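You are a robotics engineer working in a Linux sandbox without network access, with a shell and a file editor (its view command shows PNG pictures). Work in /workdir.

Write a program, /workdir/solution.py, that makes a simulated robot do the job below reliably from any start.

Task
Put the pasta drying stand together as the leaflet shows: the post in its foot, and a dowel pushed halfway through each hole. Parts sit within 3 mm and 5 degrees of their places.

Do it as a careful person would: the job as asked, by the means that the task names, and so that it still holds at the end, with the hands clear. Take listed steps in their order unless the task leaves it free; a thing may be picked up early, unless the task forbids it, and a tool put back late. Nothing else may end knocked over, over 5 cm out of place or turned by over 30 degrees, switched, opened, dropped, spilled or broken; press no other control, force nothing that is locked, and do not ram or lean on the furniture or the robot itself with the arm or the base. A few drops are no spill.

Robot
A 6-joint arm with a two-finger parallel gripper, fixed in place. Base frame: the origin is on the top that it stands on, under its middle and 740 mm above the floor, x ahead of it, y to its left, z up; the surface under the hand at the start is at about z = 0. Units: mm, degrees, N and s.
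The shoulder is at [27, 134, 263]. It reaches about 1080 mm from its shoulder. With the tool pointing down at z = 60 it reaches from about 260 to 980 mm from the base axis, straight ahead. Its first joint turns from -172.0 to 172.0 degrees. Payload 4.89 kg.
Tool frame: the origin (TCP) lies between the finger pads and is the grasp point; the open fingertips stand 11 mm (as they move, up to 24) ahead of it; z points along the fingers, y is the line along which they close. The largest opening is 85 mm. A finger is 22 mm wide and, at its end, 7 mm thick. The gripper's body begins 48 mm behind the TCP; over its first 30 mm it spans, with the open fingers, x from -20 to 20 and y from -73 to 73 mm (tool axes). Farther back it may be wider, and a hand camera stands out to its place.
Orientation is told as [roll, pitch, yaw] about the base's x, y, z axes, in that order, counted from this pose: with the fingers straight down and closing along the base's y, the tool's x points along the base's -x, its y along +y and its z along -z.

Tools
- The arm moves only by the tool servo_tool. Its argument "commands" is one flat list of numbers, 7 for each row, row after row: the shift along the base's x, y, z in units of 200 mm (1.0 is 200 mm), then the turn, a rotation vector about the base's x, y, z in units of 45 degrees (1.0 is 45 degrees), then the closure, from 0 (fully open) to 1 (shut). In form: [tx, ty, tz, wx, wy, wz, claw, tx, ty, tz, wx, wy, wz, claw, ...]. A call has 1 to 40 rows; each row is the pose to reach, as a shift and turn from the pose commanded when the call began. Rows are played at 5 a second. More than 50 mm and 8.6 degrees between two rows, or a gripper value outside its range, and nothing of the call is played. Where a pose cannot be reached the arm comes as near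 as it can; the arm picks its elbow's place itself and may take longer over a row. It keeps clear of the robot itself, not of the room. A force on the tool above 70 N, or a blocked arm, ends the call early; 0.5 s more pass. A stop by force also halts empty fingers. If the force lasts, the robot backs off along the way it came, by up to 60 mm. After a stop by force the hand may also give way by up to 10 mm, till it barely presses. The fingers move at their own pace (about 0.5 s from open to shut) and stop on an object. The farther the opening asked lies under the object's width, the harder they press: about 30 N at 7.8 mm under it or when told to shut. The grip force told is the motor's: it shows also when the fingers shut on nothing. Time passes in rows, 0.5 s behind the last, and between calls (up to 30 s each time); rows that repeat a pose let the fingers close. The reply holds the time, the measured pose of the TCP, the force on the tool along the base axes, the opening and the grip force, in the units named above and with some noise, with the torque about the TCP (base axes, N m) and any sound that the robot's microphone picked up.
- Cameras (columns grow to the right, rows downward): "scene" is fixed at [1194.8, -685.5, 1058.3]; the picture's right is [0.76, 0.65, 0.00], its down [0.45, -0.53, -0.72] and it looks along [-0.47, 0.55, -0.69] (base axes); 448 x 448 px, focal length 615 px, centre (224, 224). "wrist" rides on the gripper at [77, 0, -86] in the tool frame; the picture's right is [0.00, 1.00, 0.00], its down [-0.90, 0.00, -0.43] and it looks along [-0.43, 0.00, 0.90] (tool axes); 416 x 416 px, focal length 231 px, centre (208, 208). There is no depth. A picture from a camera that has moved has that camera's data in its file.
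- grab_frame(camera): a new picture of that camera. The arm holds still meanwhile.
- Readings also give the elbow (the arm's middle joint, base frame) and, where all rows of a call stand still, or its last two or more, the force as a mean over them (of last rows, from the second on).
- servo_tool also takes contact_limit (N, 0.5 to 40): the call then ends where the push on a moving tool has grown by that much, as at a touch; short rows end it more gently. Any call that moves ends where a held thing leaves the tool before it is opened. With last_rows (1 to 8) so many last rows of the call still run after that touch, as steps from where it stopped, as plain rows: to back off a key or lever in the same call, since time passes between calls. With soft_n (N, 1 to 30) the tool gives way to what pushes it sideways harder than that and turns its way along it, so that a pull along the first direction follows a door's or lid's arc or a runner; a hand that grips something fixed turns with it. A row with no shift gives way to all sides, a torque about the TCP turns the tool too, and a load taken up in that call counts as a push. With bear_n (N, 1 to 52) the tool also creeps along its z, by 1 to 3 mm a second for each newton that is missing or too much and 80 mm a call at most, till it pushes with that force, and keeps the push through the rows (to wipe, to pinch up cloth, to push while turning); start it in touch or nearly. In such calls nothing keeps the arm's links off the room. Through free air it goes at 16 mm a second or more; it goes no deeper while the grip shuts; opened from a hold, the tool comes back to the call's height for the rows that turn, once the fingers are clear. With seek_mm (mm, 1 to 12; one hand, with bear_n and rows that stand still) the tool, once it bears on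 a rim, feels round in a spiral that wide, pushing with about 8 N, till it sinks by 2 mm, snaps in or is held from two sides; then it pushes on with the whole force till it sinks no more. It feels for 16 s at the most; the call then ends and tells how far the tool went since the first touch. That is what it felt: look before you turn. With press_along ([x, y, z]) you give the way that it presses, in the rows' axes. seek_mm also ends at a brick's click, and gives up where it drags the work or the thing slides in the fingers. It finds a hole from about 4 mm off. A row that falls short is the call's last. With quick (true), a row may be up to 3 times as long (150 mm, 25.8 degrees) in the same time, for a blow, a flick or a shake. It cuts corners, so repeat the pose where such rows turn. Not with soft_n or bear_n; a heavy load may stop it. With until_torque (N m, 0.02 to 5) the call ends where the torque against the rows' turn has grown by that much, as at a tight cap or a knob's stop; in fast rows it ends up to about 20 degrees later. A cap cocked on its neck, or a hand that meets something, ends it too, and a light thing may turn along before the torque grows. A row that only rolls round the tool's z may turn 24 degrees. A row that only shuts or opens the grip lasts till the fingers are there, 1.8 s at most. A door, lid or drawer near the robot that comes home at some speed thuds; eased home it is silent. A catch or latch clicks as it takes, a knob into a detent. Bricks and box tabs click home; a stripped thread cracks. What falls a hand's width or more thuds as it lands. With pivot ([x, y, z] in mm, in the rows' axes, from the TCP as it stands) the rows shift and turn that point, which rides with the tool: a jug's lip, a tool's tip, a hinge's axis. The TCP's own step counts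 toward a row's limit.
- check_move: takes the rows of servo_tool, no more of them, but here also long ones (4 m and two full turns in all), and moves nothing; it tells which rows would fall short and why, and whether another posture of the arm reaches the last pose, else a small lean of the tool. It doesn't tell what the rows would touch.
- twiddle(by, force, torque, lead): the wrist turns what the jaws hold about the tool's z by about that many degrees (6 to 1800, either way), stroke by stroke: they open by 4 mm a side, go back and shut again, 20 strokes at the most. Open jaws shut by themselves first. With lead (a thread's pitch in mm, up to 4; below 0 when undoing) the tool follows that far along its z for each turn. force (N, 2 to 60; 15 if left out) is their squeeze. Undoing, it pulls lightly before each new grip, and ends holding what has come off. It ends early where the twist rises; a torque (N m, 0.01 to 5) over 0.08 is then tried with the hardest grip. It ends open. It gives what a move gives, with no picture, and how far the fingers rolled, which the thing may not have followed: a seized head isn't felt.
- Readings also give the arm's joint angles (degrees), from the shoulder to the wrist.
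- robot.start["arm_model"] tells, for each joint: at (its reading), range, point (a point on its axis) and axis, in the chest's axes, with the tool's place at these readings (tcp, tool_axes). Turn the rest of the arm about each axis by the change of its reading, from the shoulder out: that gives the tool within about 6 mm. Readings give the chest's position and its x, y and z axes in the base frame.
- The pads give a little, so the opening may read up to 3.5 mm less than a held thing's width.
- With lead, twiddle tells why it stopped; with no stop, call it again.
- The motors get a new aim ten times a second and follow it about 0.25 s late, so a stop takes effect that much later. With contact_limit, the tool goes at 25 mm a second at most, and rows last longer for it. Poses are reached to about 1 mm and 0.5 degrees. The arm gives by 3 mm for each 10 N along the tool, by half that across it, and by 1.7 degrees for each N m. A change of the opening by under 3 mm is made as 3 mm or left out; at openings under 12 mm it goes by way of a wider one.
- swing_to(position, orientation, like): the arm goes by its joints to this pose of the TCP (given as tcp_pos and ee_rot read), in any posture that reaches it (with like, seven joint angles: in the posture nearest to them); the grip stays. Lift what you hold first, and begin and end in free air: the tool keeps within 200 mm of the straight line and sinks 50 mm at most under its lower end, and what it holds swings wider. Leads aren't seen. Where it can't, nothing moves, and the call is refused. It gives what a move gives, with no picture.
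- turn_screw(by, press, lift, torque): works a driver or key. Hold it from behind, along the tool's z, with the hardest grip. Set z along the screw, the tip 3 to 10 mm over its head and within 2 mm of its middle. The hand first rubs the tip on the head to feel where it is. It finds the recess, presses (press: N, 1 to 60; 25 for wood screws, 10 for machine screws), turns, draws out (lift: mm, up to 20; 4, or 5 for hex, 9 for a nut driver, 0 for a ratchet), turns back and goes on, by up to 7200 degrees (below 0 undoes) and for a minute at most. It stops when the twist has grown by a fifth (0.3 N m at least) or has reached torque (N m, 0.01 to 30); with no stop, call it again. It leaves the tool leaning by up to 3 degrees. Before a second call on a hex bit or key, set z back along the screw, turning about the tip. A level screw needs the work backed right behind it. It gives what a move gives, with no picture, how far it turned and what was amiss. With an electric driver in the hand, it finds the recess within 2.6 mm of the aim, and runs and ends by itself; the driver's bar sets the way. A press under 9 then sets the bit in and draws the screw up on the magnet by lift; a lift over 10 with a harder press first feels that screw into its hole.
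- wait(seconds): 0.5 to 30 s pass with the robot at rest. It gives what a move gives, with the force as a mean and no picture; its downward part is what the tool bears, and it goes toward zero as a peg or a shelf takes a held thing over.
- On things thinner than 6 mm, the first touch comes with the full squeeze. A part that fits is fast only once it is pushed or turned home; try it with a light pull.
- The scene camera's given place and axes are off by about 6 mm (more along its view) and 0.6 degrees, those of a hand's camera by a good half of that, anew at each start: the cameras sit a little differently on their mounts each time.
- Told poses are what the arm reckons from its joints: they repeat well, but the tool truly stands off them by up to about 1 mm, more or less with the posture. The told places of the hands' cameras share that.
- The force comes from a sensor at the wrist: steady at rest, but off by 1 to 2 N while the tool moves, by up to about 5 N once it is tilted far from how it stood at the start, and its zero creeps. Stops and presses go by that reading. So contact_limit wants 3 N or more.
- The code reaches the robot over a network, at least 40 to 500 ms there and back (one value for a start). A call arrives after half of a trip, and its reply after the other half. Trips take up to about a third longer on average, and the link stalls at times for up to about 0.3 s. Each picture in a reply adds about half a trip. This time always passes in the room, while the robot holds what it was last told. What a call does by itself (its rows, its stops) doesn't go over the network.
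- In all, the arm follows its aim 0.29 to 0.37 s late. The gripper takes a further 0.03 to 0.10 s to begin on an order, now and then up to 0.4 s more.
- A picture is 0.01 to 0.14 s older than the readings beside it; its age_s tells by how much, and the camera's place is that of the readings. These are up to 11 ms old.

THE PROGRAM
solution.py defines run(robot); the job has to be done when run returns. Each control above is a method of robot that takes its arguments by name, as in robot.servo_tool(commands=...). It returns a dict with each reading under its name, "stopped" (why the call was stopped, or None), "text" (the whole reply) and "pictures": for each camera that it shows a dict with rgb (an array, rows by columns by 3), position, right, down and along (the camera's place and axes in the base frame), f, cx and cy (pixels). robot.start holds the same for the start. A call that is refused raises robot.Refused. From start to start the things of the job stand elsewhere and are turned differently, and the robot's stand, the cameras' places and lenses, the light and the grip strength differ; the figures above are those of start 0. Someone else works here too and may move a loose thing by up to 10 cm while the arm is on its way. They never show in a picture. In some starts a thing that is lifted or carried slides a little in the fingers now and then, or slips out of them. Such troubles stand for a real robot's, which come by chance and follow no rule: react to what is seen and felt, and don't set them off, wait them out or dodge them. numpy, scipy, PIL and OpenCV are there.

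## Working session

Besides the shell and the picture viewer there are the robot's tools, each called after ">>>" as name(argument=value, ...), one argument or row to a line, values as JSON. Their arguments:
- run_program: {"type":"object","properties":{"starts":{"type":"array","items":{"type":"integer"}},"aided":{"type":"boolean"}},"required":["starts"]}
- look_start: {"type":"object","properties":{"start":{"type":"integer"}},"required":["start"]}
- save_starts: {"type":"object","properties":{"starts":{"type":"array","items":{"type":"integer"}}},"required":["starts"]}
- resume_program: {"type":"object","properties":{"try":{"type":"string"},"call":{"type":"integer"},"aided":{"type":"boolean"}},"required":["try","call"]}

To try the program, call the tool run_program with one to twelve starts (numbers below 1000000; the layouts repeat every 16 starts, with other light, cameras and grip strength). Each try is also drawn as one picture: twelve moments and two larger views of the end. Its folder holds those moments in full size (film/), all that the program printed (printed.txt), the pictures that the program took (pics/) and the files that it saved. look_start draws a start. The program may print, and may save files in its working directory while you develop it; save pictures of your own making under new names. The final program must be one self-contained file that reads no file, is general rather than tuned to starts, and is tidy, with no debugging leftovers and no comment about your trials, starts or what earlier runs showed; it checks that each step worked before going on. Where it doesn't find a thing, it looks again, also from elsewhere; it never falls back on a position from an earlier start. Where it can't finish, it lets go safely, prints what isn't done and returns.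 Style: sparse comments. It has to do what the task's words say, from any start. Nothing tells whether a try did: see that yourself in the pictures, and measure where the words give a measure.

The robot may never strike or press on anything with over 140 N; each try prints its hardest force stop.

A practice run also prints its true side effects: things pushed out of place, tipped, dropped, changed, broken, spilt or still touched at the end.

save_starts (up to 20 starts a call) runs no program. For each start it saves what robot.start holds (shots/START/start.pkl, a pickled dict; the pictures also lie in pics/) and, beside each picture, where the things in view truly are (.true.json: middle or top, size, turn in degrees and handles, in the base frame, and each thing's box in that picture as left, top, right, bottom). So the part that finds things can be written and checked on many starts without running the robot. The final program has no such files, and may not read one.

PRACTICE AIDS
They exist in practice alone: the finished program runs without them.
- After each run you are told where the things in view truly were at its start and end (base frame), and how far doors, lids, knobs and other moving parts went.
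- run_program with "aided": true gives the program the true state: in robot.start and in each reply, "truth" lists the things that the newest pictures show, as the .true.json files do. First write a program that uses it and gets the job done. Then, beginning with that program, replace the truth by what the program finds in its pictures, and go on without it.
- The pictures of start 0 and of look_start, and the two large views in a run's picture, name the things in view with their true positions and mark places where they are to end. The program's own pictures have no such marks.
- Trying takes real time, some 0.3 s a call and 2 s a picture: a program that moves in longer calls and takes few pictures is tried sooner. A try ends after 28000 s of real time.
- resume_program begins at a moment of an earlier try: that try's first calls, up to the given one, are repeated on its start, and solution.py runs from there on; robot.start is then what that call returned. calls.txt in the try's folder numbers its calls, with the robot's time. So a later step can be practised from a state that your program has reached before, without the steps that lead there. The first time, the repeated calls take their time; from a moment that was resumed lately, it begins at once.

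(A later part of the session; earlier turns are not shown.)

```bash
cd /workdir && cat src/p3_view.py src/p4_find.py
```

```text
def tool_pose(reply):
    return pose(reply["tcp_pos"], Rotation.from_euler("xyz", reply["ee_rot"], degrees=True).as_matrix() @ DOWN)


def camera_pose(picture):
    u, _, vt = np.linalg.svd(np.column_stack([picture["right"], picture["down"], picture["along"]]))
    return pose(picture["position"], u @ vt)


def nudge(x):
    """The pose change of six numbers: a shift and a rotation vector in degrees."""
    return pose(x[:3], turn(x[3:]))


def box_corners(xs, ys, zs):
    return np.array(list(itertools.product(xs, ys, zs)), float)


def fingertip(opening):
    """How far the fingertips stand ahead of the TCP."""
    return np.sqrt(57.1 ** 2 - (opening / 2 - 4.9) ** 2) - 34


def gripper_shapes(opening):
    """Convex pieces of the gripper, in the tool frame."""
    half, joint = opening / 2, fingertip(opening) - 45
    pad = box_corners((-11, 11), (half + 0.3, half + 8), (joint + 6, joint + 45))
    heel = box_corners((-14, 14), (half + 5, half + 30), (joint - 14, joint - 2))
    finger = [pad, np.vstack([heel, box_corners((-8, 8), (half + 7, half + 13), (joint + 28,))]),
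              np.vstack([box_corners((-19.5, 19.5), (half + 3.5, half + 15), (joint - 6, joint + 3)),
                         box_corners((-19.5, 19.5), (8, 20), (-77,))]),
              np.vstack([heel, box_corners((-14, 14), (20, 66), (-72,))])]
    body = np.vstack([box_corners((-18, 18), (-18, 18), (-55,)), box_corners((-36, 36), (-36, 36), (-80,))])
    return finger + [shape * (1, -1, 1) for shape in finger] + [body]


class View:
    """A picture with its camera. A view from the hand also holds the tool pose and hides the robot."""

    def __init__(self, picture, mount, tool=None, opening=None):
        self.rgb = picture["rgb"].astype(np.float32)
        self.log = np.log(self.rgb + 10)
        self.f, self.centre = picture["f"], np.array([picture["cx"], picture["cy"]]) - 0.5
        self.tool, self.opening = tool, opening
        self.set_mount(mount)
        self.table = table_colour(self.log[::3, ::3][self.clear[::3, ::3] > 0])

    def set_mount(self, mount, margin=0):
        self.camera = mount if self.tool is None else self.tool @ mount
        self.eye = self.camera[:3, 3]
        self.clear = np.pad(np.ones(np.subtract(self.rgb.shape[:2], 4), np.uint8), 2)
        if self.tool is not None:
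            self.hide([place(self.tool, shape) for shape in gripper_shapes(self.opening)], margin)

    def hide(self, shapes, margin=0):
        for shape in shapes:
            shape = shape[(shape - self.eye) @ self.camera[:3, 2] > 1]
            if len(shape):
                hull = cv2.convexHull(np.clip(self.pixels(shape), -5000, 5000).round().astype(np.int32))
                cv2.fillConvexPoly(self.clear, hull, 0)
                cv2.polylines(self.clear, [hull], True, 0, 2 * margin + 1)

    def without(self, shapes, margin):
        view = copy.copy(self)
        view.clear = self.clear.copy()
        view.hide(shapes, margin)
        return view

    def pixels(self, points, camera=None):
        camera = self.camera if camera is None else camera
        local = (points - camera[:3, 3]) @ camera[:3, :3]
        return local[..., :2] / np.maximum(local[..., 2:], 1.0) * self.f + self.centre

    def point_at(self, pixel, height):
        ray = self.camera[:3, :3] @ np.append((pixel - self.centre) / self.f, 1)
        return self.eye + ray * (height - self.eye[2]) / ray[2]

    def sample(self, image, uv):
        """The image's values at these pixels, and whether each is in plain sight."""
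        flat = np.clip(uv, -9, 9000).astype(np.float32).reshape(-1, 2)
        grid = np.resize(flat, (-(-len(flat) // 1000), 1000, 2))
        values = cv2.remap(image, grid, None, cv2.INTER_LINEAR, borderMode=cv2.BORDER_REPLICATE)
        seen = cv2.remap(self.clear, grid, None, cv2.INTER_NEAREST)
        values = values.reshape((-1,) + image.shape[2:])[:len(flat)]
        return values.reshape(uv.shape[:-1] + image.shape[2:]), seen.ravel()[:len(flat)].reshape(uv.shape[:-1]) > 0


class TopView:
    """Views redrawn as one map of a level; colours are logarithms, counted from the table's."""

    def __init__(self, views, middle, half, pitch, height):
        self.pitch, self.n = pitch, int(half / pitch)
        steps = np.arange(-self.n, self.n + 1) * pitch
        offsets = np.stack(np.broadcast_arrays(steps[None, :], steps[:, None], 0.0), -1)
        self.points = offsets + (middle[0], middle[1], height)
        layers = []
        for view in views:
            log, seen = view.sample(view.log, view.pixels(self.points))
            layers.append(np.where(seen[..., None], log - view.table, 9))
        layers = np.sort(layers, 0)
        count = np.sum(layers < 9, 0, keepdims=True)
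        self.seen = (count[0, ..., 0] > 0) & (np.linalg.norm(offsets, axis=-1) < half)
        median = sum(np.take_along_axis(layers, i, 0)[0] for i in (count // 2, (count - 1) // 2)) / 2
        self.colour = np.where(self.seen[..., None], median, 0).astype(np.float32)

    def peaks(self, score, apart, count):
        score = score.copy()
        for _ in range(count):
            row, column = np.unravel_index(np.argmax(score), score.shape)
            yield float(score[row, column]), row, column
            cv2.circle(score, (int(column), int(row)), int(apart / self.pitch), -9.0, -1)

    def bars(self, channels, respond, length, cap, apart=20, count=1, angles=np.arange(0, 180, 2.0)):
        """The best (score, middle, yaw) of straight things. respond gets a function that reads the channels
        at a distance to the left of the thing; its answer should be high along it and low past its ends."""
        size, turn_point = (2 * self.n + 1,) * 2, (float(self.n),) * 2
        image = np.dstack([channels, self.seen]).astype(np.float32)
        best, yaws = np.full(size, -9.0, np.float32), np.zeros(size)
        inner, outer = (int(span / self.pitch / 2) * 2 + 1 for span in (length, length + 2 * cap))
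        for angle in angles:
            matrix = cv2.getRotationMatrix2D(turn_point, float(angle), 1.0)
            level, seen = cv2.warpAffine(image, matrix, size), [True]

            def beside(distance):
                rows = np.roll(level, -int(round(distance / self.pitch)), 0)
                seen[0] = seen[0] & (rows[..., -1] > 0.99)
                return rows[..., :-1]

            response = respond(beside)
            response = np.where(seen[0], response, 0.25).astype(np.float32)
            within, whole = (cv2.boxFilter(response, -1, (n, 1), normalize=False) for n in (inner, outer))
            score = within / inner - 0.4 * (whole - within) / (outer - inner)
            score = cv2.warpAffine(score, matrix, size, flags=cv2.INTER_LINEAR | cv2.WARP_INVERSE_MAP)
            yaws[score > best] = angle
            best = np.maximum(best, score)
        return [(score, self.points[row, column], yaws[row, column])
                for score, row, column in self.peaks(best, apart, count)]


def table_colour(log):
    """The table is the brighter part of what is strongly orange."""
    warmth = log[:, 0] - log[:, 2]
    orange = log[(warmth > 0.5) & (log[:, 1] - log[:, 2] > 0.55 * warmth)]
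    if len(orange) < 20:
        return np.log(np.float32([210, 160, 95]))
    return np.median(orange[orange[:, 1] >= np.median(orange[:, 1])], 0)




def ramp(values, low, high):
    return np.clip((values - low) / (high - low), 0, 1)


def paleness(colour):
    return colour @ np.float32([0, 0.4, 0.6])


def redness(colour):
    return colour @ np.float32([1, -1.7, 0.7])


def lying(middle, yaw):
    """The pose of a level rod."""
    return pose(middle, turn(yaw * Z) @ turn(90 * Y))


def spot_foot(views, middle, half):
    """(score, middle) of the likeliest pale discs."""
    top = TopView(views, middle, half, 3.0, FOOT_TOP)
    pale = cv2.GaussianBlur(paleness(top.colour), (0, 0), 1)
    pale = cv2.morphologyEx(pale, cv2.MORPH_OPEN, cv2.getStructuringElement(cv2.MORPH_ELLIPSE, (11, 11)))
    score = np.zeros(pale.shape, np.float32)
    for way in heading(np.arange(0, 360, 12.0)):
        (core, a), (inner, b), (outer, c) = (
            [np.roll(image, np.round(-way[1::-1] * radius / top.pitch).astype(int), (0, 1)) for image in (pale, top.seen)]
            for radius in (45, FOOT_R - 8, FOOT_R + 8))
        score += np.where(a & b & c, np.clip((np.minimum(inner, core + 0.1) - outer) / 0.2, -1, 1), 0.2) / 30
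    return [(value, top.points[row, column] * (1, 1, 0))
            for value, row, column in top.peaks(cv2.GaussianBlur(score, (0, 0), 1.2), 25, 3)]


def spot_socket(views, middle):
    """The foot's pose, turned like the dark square in its middle."""
    angles = np.arange(0, 360, 5.0)
    rings = middle + FOOT_TOP * Z + np.multiply.outer([10.5, 11.5, 12.5, 13.5], heading(angles))
    pale = sum(paleness(view.sample(view.log, view.pixels(rings))[0]).sum(0) for view in views)
    return level_pose(middle, np.degrees(np.angle(pale @ np.exp(4j * np.radians(angles)))) / 4)


def spot_dowels(views, middle, half, height=REST_Z):
    """Poses of thin pale bars over the table, the likeliest first."""
    top = TopView(views, middle, half, 2.5, height)
    channels = np.dstack([paleness(top.colour), top.colour @ np.float32([1, 0, -1])])

    def respond(beside):
        core, left, right = beside(0), beside(12.5), beside(-12.5)
        wood = ramp(np.maximum(np.maximum(left, right), beside(22))[..., 1], -0.35, -0.15)
        return wood * ramp(core[..., 0] - np.maximum(left, right)[..., 0], 0.0, 0.22) * ramp(core[..., 0], -0.25, 0.0)

    found = []
    for score, at, yaw in top.bars(channels, respond, 2 * DOWEL_HALF, 25, 30, 16):
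        if score > 0.55 and all(rod_distance(at, *rod_ends(T, DOWEL_HALF)) > 18 for T in found):
            found.append(lying(at, yaw))
    return found


def post_colour(top):
    colour = cv2.GaussianBlur(top.colour, (0, 0), 1)
    return ramp(redness(colour), 0.11, 0.19) * ramp(-colour[..., 1], 0.0, 0.2)


def spot_upright(views, middle, half):
    """Likely places on the table over which the post stands."""
    tops = [TopView([view], middle, half, 4.0, z) for view in views for z in (40, 90, 140, 190, 235, 275)]
    votes = cv2.GaussianBlur(sum(map(post_colour, tops)), (0, 0), 1.5)
    peaks = tops[0].peaks(votes - cv2.GaussianBlur(votes, (0, 0), 8), 20, 3)
    return [tops[0].points[row, column] * (1, 1, 0) for _, row, column in peaks]


def spot_post(views, middle, half):
    """Likely poses of the post, lying or standing, either way round."""
    def respond(beside):
        return np.minimum(beside(8), beside(-8))[..., 0] - np.maximum(beside(36), beside(-36))[..., 0]

    top = TopView(views, middle, half, 4.0, POST_R)
    bars = top.bars(post_colour(top), respond, 2 * POST_HALF - 10, 30, 40, 2, np.arange(0, 180, 3.0))
    return ([lying(at, yaw + flip) for _, at, yaw in bars for flip in (0, 180)]
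            + [pose(at + (POST_HALF - POST_R) * Z) for at in spot_upright(views, middle, half)])


def spot_holes(views, T, filled=()):
    """(score, pose): the post turned about its axis so that empty holes fall on dark spots, and dowels on pale bars."""
    def dark_spot(view, hole):
        spots = place(hole, [(16, 0, z) for z in (0, -11, 11)])
        log, seen = view.sample(view.log, view.pixels(spots))
        facing = unit(view.eye - spots[0]) @ hole[:3, 0]
        return seen.all() * ramp(facing, 0.3, 0.6) * np.clip(log[1:, 0].min() - log[0, 0], -0.5, 0.5)

    def pale_bar(view, hole):
        spots = place(hole, box_corners(np.arange(40, 125, 6), (0, -9, 9), (0,))).reshape(-1, 3, 3)
        log, seen = view.sample(view.log, view.pixels(spots))
        return 2 * np.mean(seen.all(1) * ramp(paleness(log[:, 0]) - paleness(log[:, 1:]).max(1), 0, 0.15))

    def score(roll):
        return sum((pale_bar if k in filled else dark_spot)(view, T @ level_pose((0, 0, 0), roll + side) @ hole_pose(k))
                   for view, k, side in itertools.product(views, range(len(HOLES)), (0, 180)))

    best = max(np.arange(-90, 90, 3.0), key=score)
    return score(best), T @ level_pose((0, 0, 0), best)


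def shows_hole(view, hole):
    """Whether the post's wood, with something much darker within it, is seen at the mouth of a hole."""
    ring = np.roll(heading(np.arange(0, 360, 20.0)), 1, 1)
    inner, _ = view.sample(view.log, view.pixels(place(hole, 4.2 * ring - 14.6 * X)))
    outer, seen = view.sample(view.log, view.pixels(place(hole, 9.5 * ring - 15.5 * X)))
    wood = seen & (redness(outer - view.table) > 0.08)
    return wood.mean() > 0.5 and np.mean(inner[:, 0] < np.median(outer[wood, 0]) - 0.25) > 0.35


def spot_grey(views, middle, half):
    """Points on the grey holders and whatever else is not of wood."""
    top = TopView(views, middle, half, 3.0, 20.0)
    return top.points[top.seen & (cv2.medianBlur(top.colour @ np.float32([1, 0, -1]), 3) < -0.42)]


def spot_leaflet(views, middle, half):
    """Likely poses of the leaflet: the middle of its lower edge, with the card on the side of y."""
    top = TopView(views, middle, half, 5.0, 0.0)
    channels = np.dstack([top.colour @ np.float32([-1, 0, 1]), top.colour[..., 2]])

    def respond(beside):
        card, table = np.minimum(beside(10), beside(20)), np.minimum(beside(-10), beside(-20))
        return ramp(np.minimum(*np.moveaxis(card - table, -1, 0)), 0.05, 0.35) * ramp(card[..., 0], 0.1, 0.3)

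    return [level_pose(at, yaw) for _, at, yaw in top.bars(channels, respond, 420, 60, 60, 5, np.arange(0, 360, 3.0))]


def spot_wall(views, middle, leaflet):
    """The wall behind the leaflet, found by the table's front edge, as a pose with y into it."""
    top = TopView(views, middle, 800, 5.0, 0.0)
    floor = cv2.GaussianBlur(redness(top.colour) - 0.3 * top.colour[..., 1], (0, 0), 1)
    inner = cv2.erode(top.seen.astype(np.uint8), np.ones((7, 7), np.uint8)) > 0
    slope, offsets = np.stack(np.gradient(floor)[::-1], -1)[inner], (top.points - middle)[inner]
    edges = []
    for yaw in azimuth(leaflet[:3, 0]) + np.arange(-35, 36):
        out = heading(yaw - 90)
        steps = np.bincount(np.clip(offsets @ out / 5, 0, 99).astype(int), np.clip(slope @ out[:2], -0.025, 0.025), 100)
        steps = np.convolve(steps[20:99], [1, 1, 1], "same")
        edges.append((steps.max(), 5 * np.argmax(steps) + 102.5, yaw))
    _, distance, yaw = max(edges)
    return level_pose(middle + heading(yaw + 90) * (TABLE_DEPTH - distance), yaw)
```

```bash
cd /workdir && cat src/p5_fit.py src/p6_arm.py
```

```text
def lathe(*profile):
    """Points of a turned shape round the z axis, from (height, radius) pairs."""
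    return np.vstack([heading(np.arange(0, 360, 7.5)) * radius + height * Z for height, radius in profile])


def hole_pose(k):
    """A hole's frame in the post's: origin on the post's axis, x along the hole."""
    return level_pose(HOLES[k][0] * Z, HOLES[k][1])


class Model:
    """A part as convex solids, whose joint outline is seen, and rims (points, facing) of holes and faces on it."""

    def __init__(self, contrast, solids, rims=(), facing=0.55, ends_count=True):
        self.contrast, self.solids, self.rims, self.facing, self.ends_count = contrast, solids, rims, facing, ends_count

    def outline(self, view, T):
        """Points of the part's edges in its own frame, and their normals in the picture, away from the wood."""
        eye = place(inverse(T), view.eye)
        rims = [rim for rim, facing in self.rims if unit(eye - rim.mean(0)) @ facing > self.facing]
        hulls, points, normals = [], [], []
        for i, shape in enumerate(self.solids + rims):
            solid = i < len(self.solids)
            uv = np.clip(view.pixels(place(T, shape)), -5000, 5000)
            order = cv2.convexHull(uv.astype(np.float32), returnPoints=False)[:, 0]
            hulls.append(uv[order].astype(np.float32))
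            ring = np.append(order, order[0])
            sides = np.diff(uv[ring], axis=0)
            lengths = np.append(0, np.cumsum(np.linalg.norm(sides, axis=1) + 1e-6))
            at = np.linspace(0, lengths[-1], int(np.clip(lengths[-1] / (3 if solid else 2), 12, 400)), endpoint=False)
            normal = unit(sides[np.searchsorted(lengths, at, "right") - 1][:, ::-1] * (1, -1) + 1e-9)
            points.append(np.column_stack([np.interp(at, lengths, column) for column in shape[ring].T]))
            normals.append(normal if solid else -normal)
        for i, j in itertools.permutations(range(len(self.solids)), 2):
            bare = [cv2.pointPolygonTest(hulls[j], tuple(uv), True) < 0 for uv in view.pixels(place(T, points[i]))]
            points[i], normals[i] = points[i][bare], normals[i][bare]
        return np.vstack(points), np.vstack(normals)

    def edges(self, view, T, reach):
        """Outline points in plain sight, the edge found near each, its normal and whether it is a clear one."""
        points, normals = self.outline(view, T)
        uv = view.pixels(place(T, points))
        steps = np.arange(-reach - 1.5, reach + 1.51, 0.5)
        across = uv[:, None] + normals[:, None] * steps[:, None]
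        along = normals[:, None, ::-1] * (0.7, -0.7)
        profile, seen = view.sample(view.rgb, np.stack([across - along, across, across + along]))
        keep = seen.all((0, 2))
        profile = profile.mean(0)[keep]
        strength, steps = self.contrast(view, profile[:, :-4], profile[:, 4:]), steps[2:-2]
        best = np.argmax((strength * np.exp(-0.25 * (steps / reach) ** 2))[:, 1:-1], 1) + 1
        before, peak, after = (strength[np.arange(len(best)), best + i] for i in (-1, 0, 1))
        offset = steps[best] + 0.25 * np.clip((before - after) / np.minimum(before - 2 * peak + after, -1e-6), -2, 2)
        return points[keep], uv[keep] + normals[keep] * offset[:, None], normals[keep], peak > 1


def paler(view, inside, outside):
    weights = np.float32([0.1, 0.35, 0.55])
    return (inside - outside) @ weights / (4 + 0.03 * np.mean(inside @ weights if inside.size else 0))


def unlike(view, inside, outside):
    return np.linalg.norm(inside - outside, axis=-1) / 14


def off_a_dowel(view, inside, outside):
    return np.maximum(paler(view, inside, outside), 0.6 * unlike(view, inside, outside))


def off_the_post(view, inside, outside):
    """A change of colour with the post's dark red on its inner side."""
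    own, other = (ramp(redness(np.log(rgb + 10) - view.table), 0.08, 0.19) for rgb in (inside, outside))
    return unlike(view, inside, outside) * (0.15 + 0.85 * own) * (1.2 - 0.5 * other)


def square(half, height):
    return box_corners((-half, half), (-half, half), (height,))


def bore_rims():
    rim = lathe((14.6, 5.4))
    return [(place(T, rim), T[:3, 2]) for k in range(len(HOLES)) for side in (90, -90)
            for T in [hole_pose(k) @ pose(rotation=turn(side * Y))]]


POST_TRUNK = lathe((SHOULDER, POST_R), (117.5, POST_R), (122, 7))
POST_KNOB = lathe((122, 7.3), (KNOB, 12.6), (POST_HALF, 7))
POST_TENON = np.vstack([square(TENON, SHOULDER), square(TENON, 2 - POST_HALF), square(TENON - 2, -POST_HALF)])
BARE_POST = Model(off_the_post, [POST_TRUNK, POST_KNOB, POST_TENON])
POST = Model(off_the_post, BARE_POST.solids, bore_rims())
SEATED_POST = Model(off_the_post, [POST_TRUNK, POST_KNOB], POST.rims)
DISC = Model(paler, [lathe((FOOT_TOP - 1.5, FOOT_R))])
FOOT = Model(paler, DISC.solids, [(square(SOCKET + 0.5, FOOT_TOP - 1), Z)])
DOWEL_SHAPE = lathe((-DOWEL_HALF, 3.5), (1.5 - DOWEL_HALF, DOWEL_R), (DOWEL_HALF - 1.5, DOWEL_R), (DOWEL_HALF, 3.5))
DOWEL = Model(off_a_dowel, [DOWEL_SHAPE])
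DOWEL_SIDES = Model(off_a_dowel, [DOWEL_SHAPE], ends_count=False)
HELD_DOWEL = Model(unlike, [DOWEL_SHAPE], [(lathe((-DOWEL_HALF, 3.5)), -Z)], 0.2)
LEAFLET = Model(paler, [np.vstack([LEAFLET_TOP, LEAFLET_TOP * X])])


def misfits(view, T, found, camera=None):
    points, uv, normals, _ = found
    return np.sum((view.pixels(place(T, points), camera) - uv) * normals, 1)


def soften(errors, reach):
    """Errors in pixels, with the large ones shrunk."""
    scale = 0.25 * reach
    return np.sign(errors) * np.sqrt(np.log1p((errors / scale) ** 2)) * scale


def at_ends(view, T, found):
    """For each point of an outline: 1 or -1 if it lies across the part's z axis, at that end, or else 0."""
    points, _, normals, _ = found
    along = unit(view.pixels(place(T, points + Z)) - view.pixels(place(T, points)) + 1e-9)
    return (np.abs(np.sum(along * normals, 1)) > 0.7) * np.sign(points[:, 2])


def fit(model, views, T, frame, spread, reaches=(5, 3, 2)):
    """Moves pose T onto the edges in the views. spread: how far it may be off along and about the axes of frame.
    Returns the pose and the share of the visible outline that lies on an edge, less if the part's ends do not."""
    spread, local = np.append(spread, 0.2), inverse(frame) @ T
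    x = np.zeros(7)

    def moved(x):
        return frame @ nudge(x[:6] * spread[:6]) @ local

    for reach in reaches:
        found = [model.edges(view, moved(x), reach) for view in views]

        def errors(x):
            return np.concatenate([misfits(view, moved(x), f) + x[6] * spread[6] for view, f in zip(views, found)])

        good = np.concatenate([f[3] for f in found])
        if good.sum() < 10:
            return T, 0.0
        ends = np.concatenate([at_ends(view, moved(x), f) for view, f in zip(views, found)]) * model.ends_count
        _, group, counts = np.unique(ends, return_inverse=True, return_counts=True)
        weight = np.clip(0.1 * len(ends) / counts, 1, 12)[group][good]

        def softened(x):
            return np.append(soften(errors(x)[good], reach) * np.sqrt(weight), 0.7 * x)

        x = least_squares(softened, x, diff_step=1e-3, max_nfev=12).x
    hit, ends = good & (np.abs(errors(x)) < 1), ends != 0
    return moved(x), float(min(hit.mean(), 0.2 + hit[ends].sum() / max(ends.sum(), 1) if model.ends_count else 1))


def fit_any(model, views, guesses, frame, spread, reaches, enough=0.8):
    """The best fit from these first guesses, or the first that is good enough."""
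    best = (None, -1.0)
    for T in guesses:
        best = max(best, fit(model, views, T, frame, spread, reaches), key=lambda pair: pair[1])
        if best[1] > enough:
            break
    return best


def fit_resting(model, views, T, reaches, roll=0.0):
    """Fits a thing that lies or stands on something level."""
    if T[2, 2] > 0.9:
        return fit(model, views, T, T, (10, 10, 0.1, 0.02, 0.02, roll + 0.02), reaches)
    return fit(model, views, T, level_pose(T[:3, 3], azimuth(T[:3, 2])), (15, 10, 0.1, roll + 0.02, 0.02, 3), reaches)


def find_post(views, middle, half):
    """The loose post's pose, or None."""
    found = []
    for T in spot_post(views, middle, half):
        T, share = fit_resting(BARE_POST, views, T, (10, 5, 3))
        darkness, T = spot_holes(views, T)
        found.append((share + darkness / (8 * len(views)), T))
    T, share = fit_resting(POST, views, max(found, key=lambda pair: pair[0])[1], (4, 3, 2), roll=5)
    return T if share > 0.45 else None


def find_leaflet(views, middle):
    found = [fit(LEAFLET, views, T, T, (40, 15, 0.1, 0.1, 0.1, 4), (14, 7, 4, 2)) for T in spot_leaflet(views, middle, 800)]
    T, share = max(found, key=lambda pair: pair[1])
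    return T if share > 0.55 else None


def find_ends(views, T, span):
    """How far along its axis a dowel lies off pose T, and the share of its visible ends that show there."""
    shifts = np.arange(-span, span, 0.25)
    scores, visible = [], []
    for view, end in itertools.product(views, (DOWEL_HALF, -DOWEL_HALF)):
        eye, out = place(inverse(T), view.eye), np.sign(end) * Z
        near = unit(eye * (1, 1, 0))
        rim, side = end * Z + 3.3 * near * np.sign(1 - eye[2] / end), np.cross(Z, near)
        spots = rim + np.array([1.8 * out, -1.8 * out, -7 * out, 8 * side - 7 * out, -8 * side - 7 * out])
        points = spots[:, None] + shifts[:, None] * Z + np.multiply.outer([-1.5, 0, 1.5], side)[:, None, None]
        rgb, seen = view.sample(view.rgb, view.pixels(place(T, points)))
        outside, inside, body, left, right = rgb.mean(0)
        strength = np.minimum(off_a_dowel(view, inside, outside) - 0.5 * unlike(view, body, inside),
                              off_a_dowel(view, body, left) + off_a_dowel(view, body, right))
        visible.append(seen.all((0, 1)))
        scores.append(np.where(visible[-1], np.log1p(np.maximum(strength, 0)), 0.5))
    best = np.argmax(np.sum(np.sqrt(scores), 0) - 0.2 * np.abs(shifts) / span)
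    return shifts[best], np.sum(np.array(scores)[:, best] > 0.6) / max(2, np.array(visible)[:, best].sum())


def find_dowels(view, middle, half):
    """Poses of the dowels in a view, each taken to lie level on a rest or on the table."""
    found = []
    for T in spot_dowels([view], middle, half):
        fits = []
        for height, bonus in ((REST_Z, 0.2), (DOWEL_R, 0)):
            guess = pose(view.point_at(view.pixels(T[:3, 3]), height), T[:3, :3])
            guess = fit_resting(DOWEL, [view], guess, (6, 3))[0]
            shift, ends = find_ends([view], guess, 80)
            guess, share = fit_resting(DOWEL, [view], guess @ pose(shift * Z), (2, 2))
            fits.append((share + ends + bonus, share, guess))
        score, share, T = max(fits, key=lambda entry: entry[0])
        if score > 1.3 and share > 0.62 and all(np.linalg.norm((T - other)[:3, 3]) > 12 for other in found):
            found.append(T)
    return found


def fit_mount(views, mount, middle):
    """The hand camera's true place on the tool and the foot's pose, from several views of the foot."""
    spread = np.array([6, 6, 6, 1, 1, 1, 20, 20, 0.5, 0.1, 0.1, 10, 0.3])
    x, foot = np.zeros(13), pose(middle)

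    def poses(x):
        return mount @ nudge(x[:6] * spread[:6]), foot @ nudge(x[6:12] * spread[6:12])

    for reach in (12, 8, 5, 3, 2, 2):
        model = FOOT if reach < 5 else DISC
        for view in views:
            view.set_mount(poses(x)[0])
        if reach == 3:
            foot = spot_socket(views, poses(x)[1][:3, 3] * (1, 1, 0))
            x[6:12] = 0
        found = [model.edges(view, poses(x)[1], reach) for view in views]
        good = np.concatenate([f[3] for f in found])

        def errors(x):
            camera, T = poses(x)
            return np.concatenate([misfits(v, T, f, v.tool @ camera) for v, f in zip(views, found)]) + x[12] * spread[12]

        def softened(x):
            return np.append(soften(errors(x)[good], reach), 1.5 * x)

        x = least_squares(softened, x, diff_step=1e-3, max_nfev=15).x
    return (*poses(x), float(np.mean(good & (np.abs(errors(x)) < 1))))


def hand_turn(yaw, lean, roll=0.0):
    """The tool pointing down, with the camera looking towards yaw, the fingers leaning that way, rolled about it."""
    return turn(yaw * Z) @ turn(roll * X) @ turn(-lean * Y) @ DOWN


def grip_pose(point, R, ahead, opening, floor=1.5):
    """The tool with the point between its pads, drawn back if need be to keep the fingertips above the floor."""
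    tips = box_corners((-11, 11), (-opening / 2 - 7, opening / 2 + 7), (fingertip(opening) - ahead,))
    ahead += max(0, floor - point[2] - np.min(tips @ R[2])) / max(-R[2, 2], 0.1)
    return pose(point - ahead * R[:, 2], R) if ahead < fingertip(opening) else None


def finger_gap(grasp, opening, points):
    """How near the fingers and their links come to the points."""
    local, half = place(inverse(grasp), np.vstack([points, -1000 * Z])), opening / 2
    return min(box_distance(local, (-11, -half - 8, -60), (11, half + 8, 22)).min(),
               box_distance(local, (-15, -half - 30, -90), (15, half + 30, -22)).min())


def drawn_back(T, distance):
    return shifted(T, -distance * T[:3, 2])


def lifted(T):
    return drawn_back(shifted(T, 40 * Z), 35)


def cheapest(options, works=lambda option: True):
    """Of (cost, option) pairs, the option of the lowest finite cost that works, or None."""
    ranked = sorted((pair for pair in options if pair[0] < np.inf), key=lambda pair: pair[0])
    return next((option for _, option in ranked[:6] if works(option)), None)


class Arm:
    """Moves the tool and takes pictures."""

    def __init__(self, robot):
        self.robot, self.reply = robot, robot.start
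        self.kin = Kinematics(robot.start)
        self.room = Room(self.kin)
        self.goal = self.tool
        self.opening = FULL_OPENING
        self.load = None
        self.failures = 0
        self.mount = inverse(self.tool) @ camera_pose(robot.start["pictures"]["wrist"])

    @property
    def tool(self):
        return tool_pose(self.reply)

    @property
    def joints(self):
        return np.delete(self.reply["joint angles"], 2)

    @property
    def width(self):
        return self.reply["grip_width"]

    def play(self, poses, learn=0.5, **options):
        """Runs through the poses; False if the arm was stopped. learn: how much of a miss to make up for later."""
        poses = list(poses)
        while poses:
            spins = [turn_between(self.goal, T) for T in poses[:40]]
            count = next((i for i, spin in enumerate(spins) if np.linalg.norm(spin) > 150), len(spins))
            rows = [np.r_[(T[:3, 3] - self.goal[:3, 3]) / 200, spin / 45, 1 - self.opening / FULL_OPENING]
                    for T, spin in zip(poses[:count], spins)]
            self.reply = self.robot.servo_tool(commands=[float(v) for v in np.concatenate(rows)], **options)
            self.goal, poses = poses[count - 1], poses[count:]
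            miss, twist = self.tool[:3, 3] - self.goal[:3, 3], turn_between(self.goal, self.tool)
            if self.reply["stopped"] or np.linalg.norm(miss) > 8 or np.linalg.norm(twist) > 4:
                self.goal = self.tool
                return False
            if not poses:
                self.goal = pose(self.goal[:3, 3] + learn * miss, turn(learn * twist) @ self.goal[:3, :3])
        return True

    def slide(self, *corners, step=25.0, **options):
        """Straight moves through the corners."""
        poses = [T for a, b in zip((self.goal,) + corners, corners) for T in line(a, b, step)]
        return self.play(poses + poses[-1:] * 2, **options)

    def bear(self, poses, force, **options):
        """Runs through the poses while pressing downward."""
        self.play(poses, bear_n=force, press_along=[0, 0, -1], **options)
        self.goal = self.tool

    def can_travel(self, T, opening, load=None, start=None):
        start = self.joints if start is None else self.kin.solve(start)[0]
        return self.room.route(start, self.kin.solve(T)[0], opening, load) is not None

    def travel(self, T):
        """A planned move through free air."""
        way = self.room.route(self.joints, self.kin.solve(T)[0], self.width, self.load)
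        if way is None:
            raise Trouble("no free way for the arm")
        step, angle = (42, 7.5) if self.load is None else (28, 5.5)
        fine = np.vstack([np.linspace(a, b, 4, endpoint=False) for a, b in zip(way, way[1:])])
        poses, last, before = [], self.goal, self.goal
        for ahead in list(self.kin.forward(fine)[0]) + [T]:
            if (np.linalg.norm(ahead[:3, 3] - last[:3, 3]) > step
                    or np.linalg.norm(turn_between(last, ahead)) > angle) and before is not last:
                poses += line(last, before, 45, 8)
                last = before
            before = ahead
        if not self.play(poses + line(last, T, 15, 3) + [T]):
            raise Trouble("the arm was stopped on its way (%s)" % self.reply["stopped"])

    def set_opening(self, opening):
        self.opening = opening
        self.play([self.goal] * 3, learn=0)

    def force(self):
        return np.array(self.reply.get("mean force", self.reply["ft_force"]))

    def rest_force(self):
        self.play([self.goal] * 5, learn=0)
        return self.force()

    def look(self):
        return View(self.robot.grab_frame(camera="wrist")["pictures"]["wrist"], self.mount, self.tool, self.width)

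    def overview(self):
        picture = self.robot.grab_frame(camera="scene")["pictures"]["scene"]
        return View(picture, camera_pose(picture))

    def look_at(self, target, distances, yaws=np.arange(0, 360, 15), leans=(-10, 5, -25), spot=(0, -0.38)):
        """Takes a picture from the handiest free place, with the target at that spot in it or else beside the load.
        Earlier distances and leans are preferred."""
        sides = spot[:1] if self.load is None else (-0.4, 0.4)
        rays = [self.mount[:3, :3] @ unit(np.array([side, spot[1], 1])) for side in sides]
        options, costs = [], []
        for (i, distance), (j, lean), roll, yaw, ray in itertools.product(
                enumerate(distances), enumerate(leans), (0, 15, -15), yaws, rays):
            R = hand_turn(yaw, lean, roll)
            options.append(pose(target - R @ (self.mount[:3, 3] + distance * ray), R))
            costs.append(400 * (i + j + (roll != 0)))
        q = self.kin.solve(options)
        gaps = self.room.clearance(q, self.width, self.load)
        costs = np.where(gaps > 22, costs + self.room.effort(self.joints, q) + 15 * np.maximum(50 - gaps, 0), np.inf)
        for best in np.argsort(costs + self.whim(len(costs)) * 40)[:4]:
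            if costs[best] < np.inf and self.room.route(self.joints, q[best], self.width, self.load) is not None:
                self.travel(options[best])
                return self.look()
        raise Trouble("no free place to look from")

    def whim(self, count=None):
        """Random extra costs, so that a step which failed is not done the same way again."""
        return self.room.random.uniform(0, 12 * self.failures, count)
```

```bash
cd /workdir && cat src/p1_kin.py src/p2_room.py dev.py; cat summ.py
```

```text
class Kinematics:
    """The arm in its elbow-up posture."""

    def __init__(self, start):
        model = start["arm_model"]
        at, point, axis = (np.array(model[key], float) for key in ("at", "point", "axis"))
        limits = np.delete(np.array(model["range"], float), 2, 0)
        self.low, self.high = limits[:, 0] + 2, limits[:, 1] - 2
        self.low[[1, 2, 4]], self.high[[0, 2, 4]] = (-32, 14, 20), (122, 156, 160)
        self.base = point[0] + [0, 0, start["chest position"][2]]
        local = (point - point[0]) @ turn(at[0] * Z)
        self.side_upper, self.side_fore, self.side_wrist = local[1, 1], local[3, 1], local[6, 1]
        self.upper = np.linalg.norm((local[3] - local[1])[::2])
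        self.fore = np.linalg.norm((local[4] - local[3])[::2])
        self.wrist = abs((point[6] - point[5]) @ axis[5])
        self.hand = abs((np.array(model["tcp"]) - point[5]) @ axis[6])

    def forward(self, q):
        """Tool poses and the arm's key points for an array of joint angles."""
        q = np.radians(np.atleast_2d(q))
        out = heading(np.degrees(q[:, 0]))
        side = np.cross(Z, out)
        pitch = q[:, 1] + q[:, 2] - q[:, 3]

        def leaning(angle):
            return out * np.sin(angle)[:, None] + Z * np.cos(angle)[:, None]

        elbow = self.base + self.upper * leaning(q[:, 1])
        forearm_end = elbow + self.fore * leaning(q[:, 1] + q[:, 2])
        centre = forearm_end + self.wrist * leaning(pitch + np.pi / 2) + self.side_wrist * side
        inner = Rotation.from_euler("YXZ", np.column_stack([pitch, np.pi / 2 - q[:, 4], -q[:, 5]]))
        T = np.tile(np.eye(4), (len(q), 1, 1))
        T[:, :3, :3] = (Rotation.from_rotvec(q[:, :1] * Z) * inner).as_matrix() @ DOWN
        T[:, :3, 3] = centre + self.hand * T[:, :3, 2]
        return T, dict(side=side, shoulder=self.base + self.side_upper * side, elbow=elbow + self.side_upper * side,
                       fore=elbow + self.side_fore * side, wrist1=forearm_end + self.side_fore * side,
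                       wrist2=forearm_end + self.side_wrist * side, wrist3=centre)

    def solve(self, T):
        """Joint angles for an array of tool poses; rows of NaN where one is out of reach."""
        T = np.reshape(T, (-1, 4, 4))
        w = T[:, :3, 3] - self.hand * T[:, :3, 2] - self.base
        with np.errstate(invalid="ignore"):
            reach = np.sqrt(w[:, 0] ** 2 + w[:, 1] ** 2 - self.side_wrist ** 2)
            q1 = np.arctan2(w[:, 1], w[:, 0]) - np.arctan2(self.side_wrist, np.nan_to_num(reach))
            inner = Rotation.from_rotvec(-q1[:, None] * Z).as_matrix() @ T[:, :3, :3] @ DOWN
            pitch = np.arctan2(inner[:, 0, 2], inner[:, 2, 2])
            q5 = np.pi / 2 + np.arcsin(np.clip(inner[:, 1, 2], -1, 1))
            q6 = -np.arctan2(inner[:, 1, 0], inner[:, 1, 1])
            r, z = reach - self.wrist * np.cos(pitch), w[:, 2] + self.wrist * np.sin(pitch)
            q3 = np.arccos((r * r + z * z - self.upper ** 2 - self.fore ** 2) / (2 * self.upper * self.fore))
            q2 = np.arctan2(r, z) - np.arctan2(self.fore * np.sin(q3), self.upper + self.fore * np.cos(q3))
            q = np.degrees(np.column_stack([wrap(q1, 2 * np.pi), q2, q3, q2 + q3 - pitch, q5, q6]))
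            q[~(np.all((q >= self.low) & (q <= self.high), 1) & (reach > 110))] = np.nan
        return q


def rod_distance(points, a, b):
    along = b - a
    share = np.clip(np.sum((points - a) * along, -1) / np.sum(along * along, -1), 0, 1)
    return np.linalg.norm(points - a - share[..., None] * along, axis=-1)


def box_distance(points, low, high):
    gap = np.maximum(np.subtract(low, points), points - high)
    return np.linalg.norm(np.maximum(gap, 0), axis=-1) + np.minimum(gap.max(-1), 0)


def rod_ends(T, half):
    return place(T, [-half * Z, half * Z])


def rod_spheres(T, half, radius):
    """Spheres along a rod that lies on the z axis of T."""
    points = np.linspace(*rod_ends(T, half), 11)
    return np.column_stack([points, np.full(len(points), radius)])


class Room:
    """What the arm must keep clear of, and ways round it."""

    CLUTTER, TALL = 36.0, 290.0
    BODY = np.array([(0, 0, -60, 26), (0, 0, -100, 42), (0, 0, -135, 44), (0, 0, -170, 44), (0, 0, -205, 46),
                     (0, 0, -242, 55), (0, 0, -268, 46), (80, 0, -97, 25), (55, 0, -110, 16),
                     (-47, 10, -91, 21), (-47, -10, -91, 21)], float)
    # How far the first joint may turn towards the stand's mast, by the second joint's angle.
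    TURN_LIMIT = ((-5, 2, 22, 30, 40, 45, 50, 54), (-105.5, -108, -107.5, -109.5, -114.5, -119.5, -129, -140))

    def __init__(self, kin):
        self.kin = kin
        self.leaflet = None
        self.wall = None
        self.rods = []
        self.ceiling = self.TALL
        self.random = np.random.default_rng(0)

    def fixed_distances(self, points, mast=True):
        """Distances to the robot's stand, the leaflet, the wall and what is stored along the wall."""
        gaps = [box_distance(points, *PLATE), rod_distance(points, *MAST) - (34 if mast else 14)]
        if self.leaflet is not None:
            x, y, z = np.moveaxis(place(inverse(self.leaflet), points), -1, 0)
            sides = np.stack([np.abs(x) - 210, np.maximum(0.508 * z - 0.861 * y, y - 195), z - 265], -1)
            gaps.append(np.linalg.norm(np.maximum(sides, 0), axis=-1) + np.minimum(sides.max(-1), 0))
        if self.wall is not None:
            depth = place(inverse(self.wall), points)[..., 1]
            gaps += [-depth, np.maximum(-depth - 100, points[..., 2] - 180)]
        return np.array(gaps)

    def link_spheres(self, key):
        """Middles and radii of spheres that cover the arm's links, with the joint housings at their ends."""
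        cap = key["wrist2"] + 20 * unit(key["wrist2"] - key["wrist3"])
        links = [(key["shoulder"], key["elbow"], 52, 52, 7), (key["wrist1"], key["wrist2"], 50, 50, 3),
                 (cap, key["wrist3"], 46, 46, 4)]
        links += [(key["fore"] + s * key["side"], key["wrist1"] + s * key["side"], 66, 49, 11) for s in (20, -20)]
        return (np.concatenate([np.linspace(a, b, n, axis=1) for a, b, _, _, n in links], 1)[:, 1:],
                np.concatenate([np.linspace(*link[2:]) for link in links])[1:])

    def gaps(self, q, opening, held=None, working=False):
        """The gap to each obstacle, for each row of joint angles. At work the fingers and their load may touch the parts."""
        q = np.atleast_2d(q)
        valid = ~np.isnan(q).any(1)
        T, key = self.kin.forward(np.nan_to_num(q))
        half = opening / 2
        tips = np.array([(0, s * y, z, r) for s in (1, -1) for y, z, r in
                         ((half + 3, 10, 14), (half + 8, -12, 15), (half / 2 + 28, -38, 20), (46, -62, 22))])
        spheres = np.vstack([self.BODY, tips] + ([] if held is None else [held]))
        points = np.einsum("nij,sj->nsi", T[:, :3, :3], spheres[:, :3]) + T[:, None, :3, 3]
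        gaps = list(self.fixed_distances(points) - spheres[:, 3])
        base = np.broadcast_to(self.kin.base, key["elbow"].shape)
        for a, b, radius in ((base - 170 * Z, base + 20 * Z, 72), (base, key["shoulder"], 72),
                             (key["shoulder"], key["elbow"], 55), (key["fore"], key["wrist1"], 30),
                             (key["wrist1"] - 20 * key["side"], key["wrist1"], 52)):
            gaps.append(rod_distance(points, a[:, None], b[:, None]) - radius - spheres[:, 3] + 10)
        if working:
            spheres, points = self.BODY, points[:, :len(self.BODY)]
        links, widths = self.link_spheres(key)
        gaps += list(self.fixed_distances(links, mast=False) - widths)
        points = np.concatenate([points, links], 1)
        radii = np.concatenate([spheres[:, 3] - (15 if working else 0), widths])
        far = np.linalg.norm(points[..., :2] - self.kin.base[:2], axis=-1) > 230
        gaps.append(points[..., 2] - np.where(far, self.ceiling, self.CLUTTER) - radii)
        gaps += [rod_distance(points, a, b) - radius - radii for a, b, radius in self.rods]
        if self.leaflet is not None:
            tip = base + 160 * unit(key["shoulder"] - base)
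            gaps.append(12 + 10 * (rod_distance(place(self.leaflet, LEAFLET_TOP), base[:, None], tip[:, None]) - 62))
        gaps.append(12 + 10 * (q[:, :1] - np.interp(q[:, 1:2], *self.TURN_LIMIT)))
        return np.where(valid[:, None], np.column_stack([gap.min(1) for gap in gaps]), -1000.0)

    def clearance(self, q, opening, held=None, working=False):
        return self.gaps(q, opening, held, working).min(1)

    def work_cost(self, corners, opening, held=None):
        """Grows as straight moves through these tool poses come near things; infinite where they cannot be made."""
        q = self.kin.solve([corners[0]] + [T for a, b in zip(corners, corners[1:]) for T in line(a, b)])
        if not np.abs(np.diff(q, axis=0)).max() < 30:
            return np.inf
        gap = self.clearance(q, opening, held, working=True).min()
        return max(0, 30 - gap) if gap > 12 else np.inf

    def effort(self, a, b):
        return np.linalg.norm((b - a) * (12, 10, 7, 4, 4, 2.5), axis=-1)

    def sweep(self, corners):
        legs = [np.linspace(a, b, int(self.effort(a, b) / 22) + 2)[1:] for a, b in zip(corners, corners[1:])]
        return np.vstack([corners[0]] + legs)

    def route(self, start, goal, opening, held=None):
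        """A short free way between two sets of joint angles, or None. It draws away from what is near its ends."""
        if np.isnan(goal).any():
            return None
        ends = list(zip((start, goal), self.gaps([start, goal], opening, held)))

        def free(corners, margin):
            q = self.sweep(corners)
            wanted = np.min([gaps - 3 + 0.12 * self.effort(q, end)[:, None] for end, gaps in ends], 0)
            return bool(np.all(self.gaps(q, opening, held) >= np.minimum(margin, wanted)))

        def near(q, margin):
            T = self.kin.forward(q)[0][0]
            shifts = [(0, 0, h) for h in (40, 90, 160, 240, 320)]
            shifts += list(self.random.uniform((-220, -220, 0), (220, 220, 340), (40, 3)))
            shifts += list(self.random.uniform((-110, -110, -20), (110, 110, 70), (30, 3)))
            options = self.kin.solve([shifted(T, shift) for shift in shifts])
            return [q] + list(options[self.clearance(options, opening, held) > min(margin, 25)])

        for margin in (45, 25, 14):
            if free([start, goal], margin):
                return self.sweep([start, goal])
            outs = [q for q in near(start, margin) if free([start, q], margin)]
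            ins = [q for q in near(goal, margin) if free([q, goal], margin)]
            ways = [[start, a, b, goal] for a in outs for b in ins]
            ways.sort(key=lambda way: sum(map(self.effort, way, way[1:])))
            ways = ways[:100] + ways[100::max(1, len(ways) // 200)]
            for _ in range(200 if ways else 0):
                way = ways[self.random.integers(len(ways))]
                middle = (way[1] + way[2]) / 2 + self.random.normal(0, (15, 15, 20, 25, 15, 30))
                ways.append(way[:2] + [np.clip(middle, self.kin.low, self.kin.high)] + way[2:])
            for way in ways:
                if free(way, margin):
                    return self.sweep(way)
        return None


import sys,time,pickle,functools,inspect; sys.path.insert(0,'/workdir')
import full as F
from full import *
import dbg
np.set_printoptions(precision=1,suppress=True,linewidth=220)
OUT=open('out.txt','w'); S=dict(n=0,depth=0,truth=None,t0=time.time(),log=[],fits=[])
def log(*a): print('  '*S['depth']+' '.join(str(x) for x in a),file=OUT,flush=True)
NAMES={id(getattr(F,n)):n for n in 'DOWEL_SIDES POST BARE_POST SEATED_POST DISC FOOT DOWEL HELD_DOWEL LEAFLET'.split()}
TN=dict(DOWEL_SIDES='dowel',STAND='drilled post',POST='drilled post',BARE_POST='drilled post',SEATED_POST='drilled post',DISC='round foot',FOOT='round foot',DOWEL='dowel',HELD_DOWEL='dowel',LEAFLET='leaflet')
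def hook(robot):
    for name in ('servo_tool','grab_frame','wait'):
        def w(f=getattr(robot,name),name=name,**k):
            r=f(**k); S['n']+=1
            if name=='grab_frame':
                S['truth']=r.get('truth'); r['pictures'][k['camera']]['n']=S['n']; r['pictures'][k['camera']]['truth']=r.get('truth')
            elif r['stopped'] or 'out of reach' in r['text'] or 'sound' in r['text'] or 'hear' in r['text']: log('#%d'%S['n'],'STOP',r['stopped'],[l for l in r['text'].split('\n') if l.split(':')[0] not in('time_s','ee_rot','ft_torque','grasp_force','elbow','chest position','chest axes',"joints allow a turn about the tool's z of")])
            elif S.get('verbose') and name=='servo_tool': log('#%d'%S['n'],np.array(r['tcp_pos']),'F',np.array(r.get('mean force',r['ft_force'])),'w',r['grip_width'],'T',r['ft_torque'])
            return r
        setattr(robot,name,w)
    vi=View.__init__
    def init(self,picture,mount,tool=None,opening=None):
        vi(self,picture,mount,tool,opening); self.n=picture.get('n',0); self.truth=picture.get('truth'); S['log'].append((self.n,picture,mount,tool,opening))
    View.__init__=init
    f0=F.fit
    def fit(model,views,T,frame,spread,reaches=(5,3,2)):
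        R,s=f0(model,views,T,frame,spread,reaches); n=NAMES.get(id(model),'STAND')
        st=[f.function for f in inspect.stack(0)[1:4]]
        S['fits'].append((n,[v.n for v in views],T,frame,spread,reaches,R,s,st))
        if not any(x.startswith('find_') for x in st): log('fit',n,[v.n for v in views],'share %.2f'%s,'moved',(inverse(frame)@R@inverse(T)@frame)[:3,3],turn_between(T,R)@frame[:3,:3],cmp(n,R,views[-1].truth))
        return R,s
    F.fit=fit
    def cmp(n,R,truth):
        c=[t for t in truth or [] if t['name']==TN[n]]
        if not c or R is None: return ''
        p=place(R,{'LEAFLET':(0,96,133),'DISC':(0,0,14),'FOOT':(0,0,14)}.get(n,(0,0,0)))
        t=min(c,key=lambda t:np.linalg.norm(p-t['centre']))
        return 'ERR %s yaw %.1f/%.1f true %s tilt %.1f true %s'%(p-t['centre'],azimuth(R[:3,0]),azimuth(R[:3,2]),t['yaw'],np.degrees(np.arccos(np.clip(R[2,2],-1,1))),t['tilt'])
    for fn,n in (('find_post','POST'),('find_leaflet','LEAFLET'),('find_dowels','DOWEL')):
        def w(views,*a,f=getattr(F,fn),fn=fn,n=n):
            r=f(views,*a); vs=views if isinstance(views,list) else [views]
            tr=[t for v in vs for t in v.truth or []]
            log(fn,[v.n for v in vs],'none' if r is None else ' | '.join(str(x[:3,3])+cmp(n,x,tr)[:24] for x in (r if isinstance(r,list) else [r]))); return r
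        setattr(F,fn,w)
    for name,f in list(vars(Job).items()):
        if inspect.isfunction(f) and name not in('__init__','note_obstacles','hole_frame','aim_pose','locate_foot','fit_disc','seat_for','tilt','pick_options','hardest_first','stand_shapes','post_grasps','plan_insertion','persist','do','look_down'):
            def w(self,*a,f=f,name=name,**k):
                log('>',name,[x for x in a if isinstance(x,(int,float,tuple))],'#%d'%S['n'],'%.0fs'%(time.time()-S['t0'])); S['depth']+=1
                v=S.get('verbose'); S['verbose']=v or name in('push','lower_post','take','make_room','grip_in_place')
                try:
                    r=f(self,*a,**k)
                    if name=='plan_dowel' and r: log('=',(r[0]@r[1])[:3,3],r[3:],'draw',(r[2][1]-r[2][0])[:3,3])
                    if name=='plan_post': log('=',place(inverse(self.post),r[0][:3,3]),'z',r[0][:3,2]@self.post[:3,:3],r[0][:3,2],'aside',r[1] is not None)
                    if name in('measure_dowel','push','lower_post','calibrate'): log('=',r if name in('push','lower_post') else {k:round(float(x),1) for k,x in self.filled.items()})
                    return r
                except Trouble as e: log('!!',e); raise
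                finally: S['depth']-=1; S['verbose']=v
            setattr(Job,name,w)
class Abort(Exception): pass
def run(robot,budget=9):
    hook(robot)
    lg=Job.let_go; S['lg']=0
    def let_go(self):
        S['lg']+=1
        if S['lg']>budget: raise Abort()
        lg(self)
    Job.let_go=let_go
    try: F.run(robot)
    except Abort: print('ABORTED')
    except Exception:
        import traceback; traceback.print_exc(file=OUT); print('CRASH',traceback.format_exc()[-300:])
    finally:
        pickle.dump(dict(log=S['log'],fits=S['fits']),open('log.pkl','wb')); print('real time %.0f s, cpu %.0f s'%(time.time()-S['t0'],time.process_time()))
import sys,pickle,glob,numpy as np
for run in sorted(sum([glob.glob('/workdir/runs/%s*'%a) for a in sys.argv[1:]],[])):
    try: d=pickle.load(open(run+'/log.pkl','rb'))
    except Exception: print(run,'no log'); continue
    first={}; last={}; foot=None; s=''; dw={}
    for n,p,m,t,o in d['log']:
        tr=p.get('truth') or []
        for x in tr:
            if x['name'] not in('dowel','dowel rest'): first.setdefault(x['name'],x); last[x['name']]=x
        f=[x for x in tr if x['name']=='round foot']
        if f: foot=np.array(f[0]['centre'][:2],float)
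        for x in tr:
            if x['name']=='dowel' and x['centre'][2]>100 and foot is not None and np.linalg.norm(x['centre'][:2]-foot)<125: dw[int(round((x['centre'][2]-128)/24))]=np.linalg.norm(x['centre'][:2]-foot)
    mv={k:round(float(np.linalg.norm(np.subtract(first[k]['centre'],last[k]['centre'])))) for k in first if k!='drilled post'}
    L=open(run+'/out.txt').read().split('\n')
    print(run[14:],'moved',{k:v for k,v in mv.items() if v>2},'dowels',' '.join('%.1f'%dw[k] for k in sorted(dw)),'post',last.get('drilled post',{}).get('tilt'),
      {k:sum('> '+k in l for l in L) for k in('lower_post','wriggle','aim','shift_dowel','straighten','let_go')})
```

```bash
cd /workdir && ls runs | tail -8; cat pf.py; python pf.py 030 | cut -c1-260
```

```text
029_start103
029_start106
029_start110
029_start114
030_start119
030_start120
030_start122
030_start130
import sys,re,glob,numpy as np
for run in sorted(sum([glob.glob('/workdir/runs/%s*'%a) for a in sys.argv[1:]],[])):
    L=open(run+'/out.txt').read().split('\n'); print(run[14:])
    i=0;k=None
    while i<len(L):
        m=re.search(r'> (aim|shift_dowel) \[(\d)',L[i])
        if m: k=m.group(1)[0]+m.group(2)
        if '> push' in L[i]:
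            P=[];F=[];i+=1
            while L[i].strip().startswith('#'):
                g=re.findall(r'\[([^\]]*)\]',L[i])
                if 'STOP' not in L[i]: P.append(np.array(g[0].split(),float));F.append(np.array(g[1].split(),float))
                i+=1
            P,F=np.array(P),np.array(F)
            if len(P)>5 and k[0]=='a':
                d=(P[-1]-P[0])*(1,1,0); d/=np.linalg.norm(d)+1e-9; s=(P-P[0])@d; f=-(F-F[:2].mean(0))@d
                print(' ',k,' '.join(('%d'%round(10*x) if ds>0 else '(%d)'%round(10*x)) for x,ds in zip(f[1:],np.diff(s))))
        i+=1
030_start119
  a0 1 3 8 12 8 10 9 (1)
  a1 (0) 5 5 3 0 -3 -1 (-2)
  a2 (-1) 0 1 -1 3 1 -1 1 2 0 (-2)
  a3 (0) 0 3 1 -1 2 0 2 1 -2 1 1 1 (-4)
  a4 (0) 0 3 3 1 0 0 2 -2 1 1 2 9 (-3)
  a5 (1) -1 -2 -1 -1 1 -2 -2 -2 -1 0 -3 -3 (-6)
030_start120
  a0 (2) 8 2 7 4 4 7 3 3 -1 7 3 2 (8)
  a1 (0) 3 1 4 -2 7 -1 3 1 -5 -8 37 39 43 (7)
  a2 (0) 1 9 8 4 5 2 1 4 4 44 39 47 15 6 (1)
030_start122
  a0 -2 6 0 1 -1 1 4 1 7 3 1 -6 3 (0)
  a1 -1 -2 5 5 2 1 -3 -3 5 -2 2 -1 2 (-2)
  a2 (0) 4 1 6 5 1 -1 -1 -1 4 1 1 1 (-5)
  a3 -1 -1 -1 6 9 11 9 7 10 15 16 9 8 14 (-2)
  a4 (0) -1 -2 0 3 -4 -1 -1 4 0 -1 4 4 (-6)
  a5 (0) -6 -8 -5 -6 -8 -1 -6 -3 -3 -2 -11 0 (-10)
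030_start130
  a0 -2 -2 -1 -6 -4 -4 1 (-7)
  a1 (0) -6 -4 -12 -6 0 -1 (-8)
  a2 (0) -2 -4 2 -4 -1 1 -6 2 1 (-8)
  a3 2 0 1 3 1 -2 1 (-16)
  a4 0 2 1 8 10 8 5 (-8)
  a5 (0) -6 -6 -4 1 -1 -1 -4 -4 0 -2 -2 -4 (-12)
```

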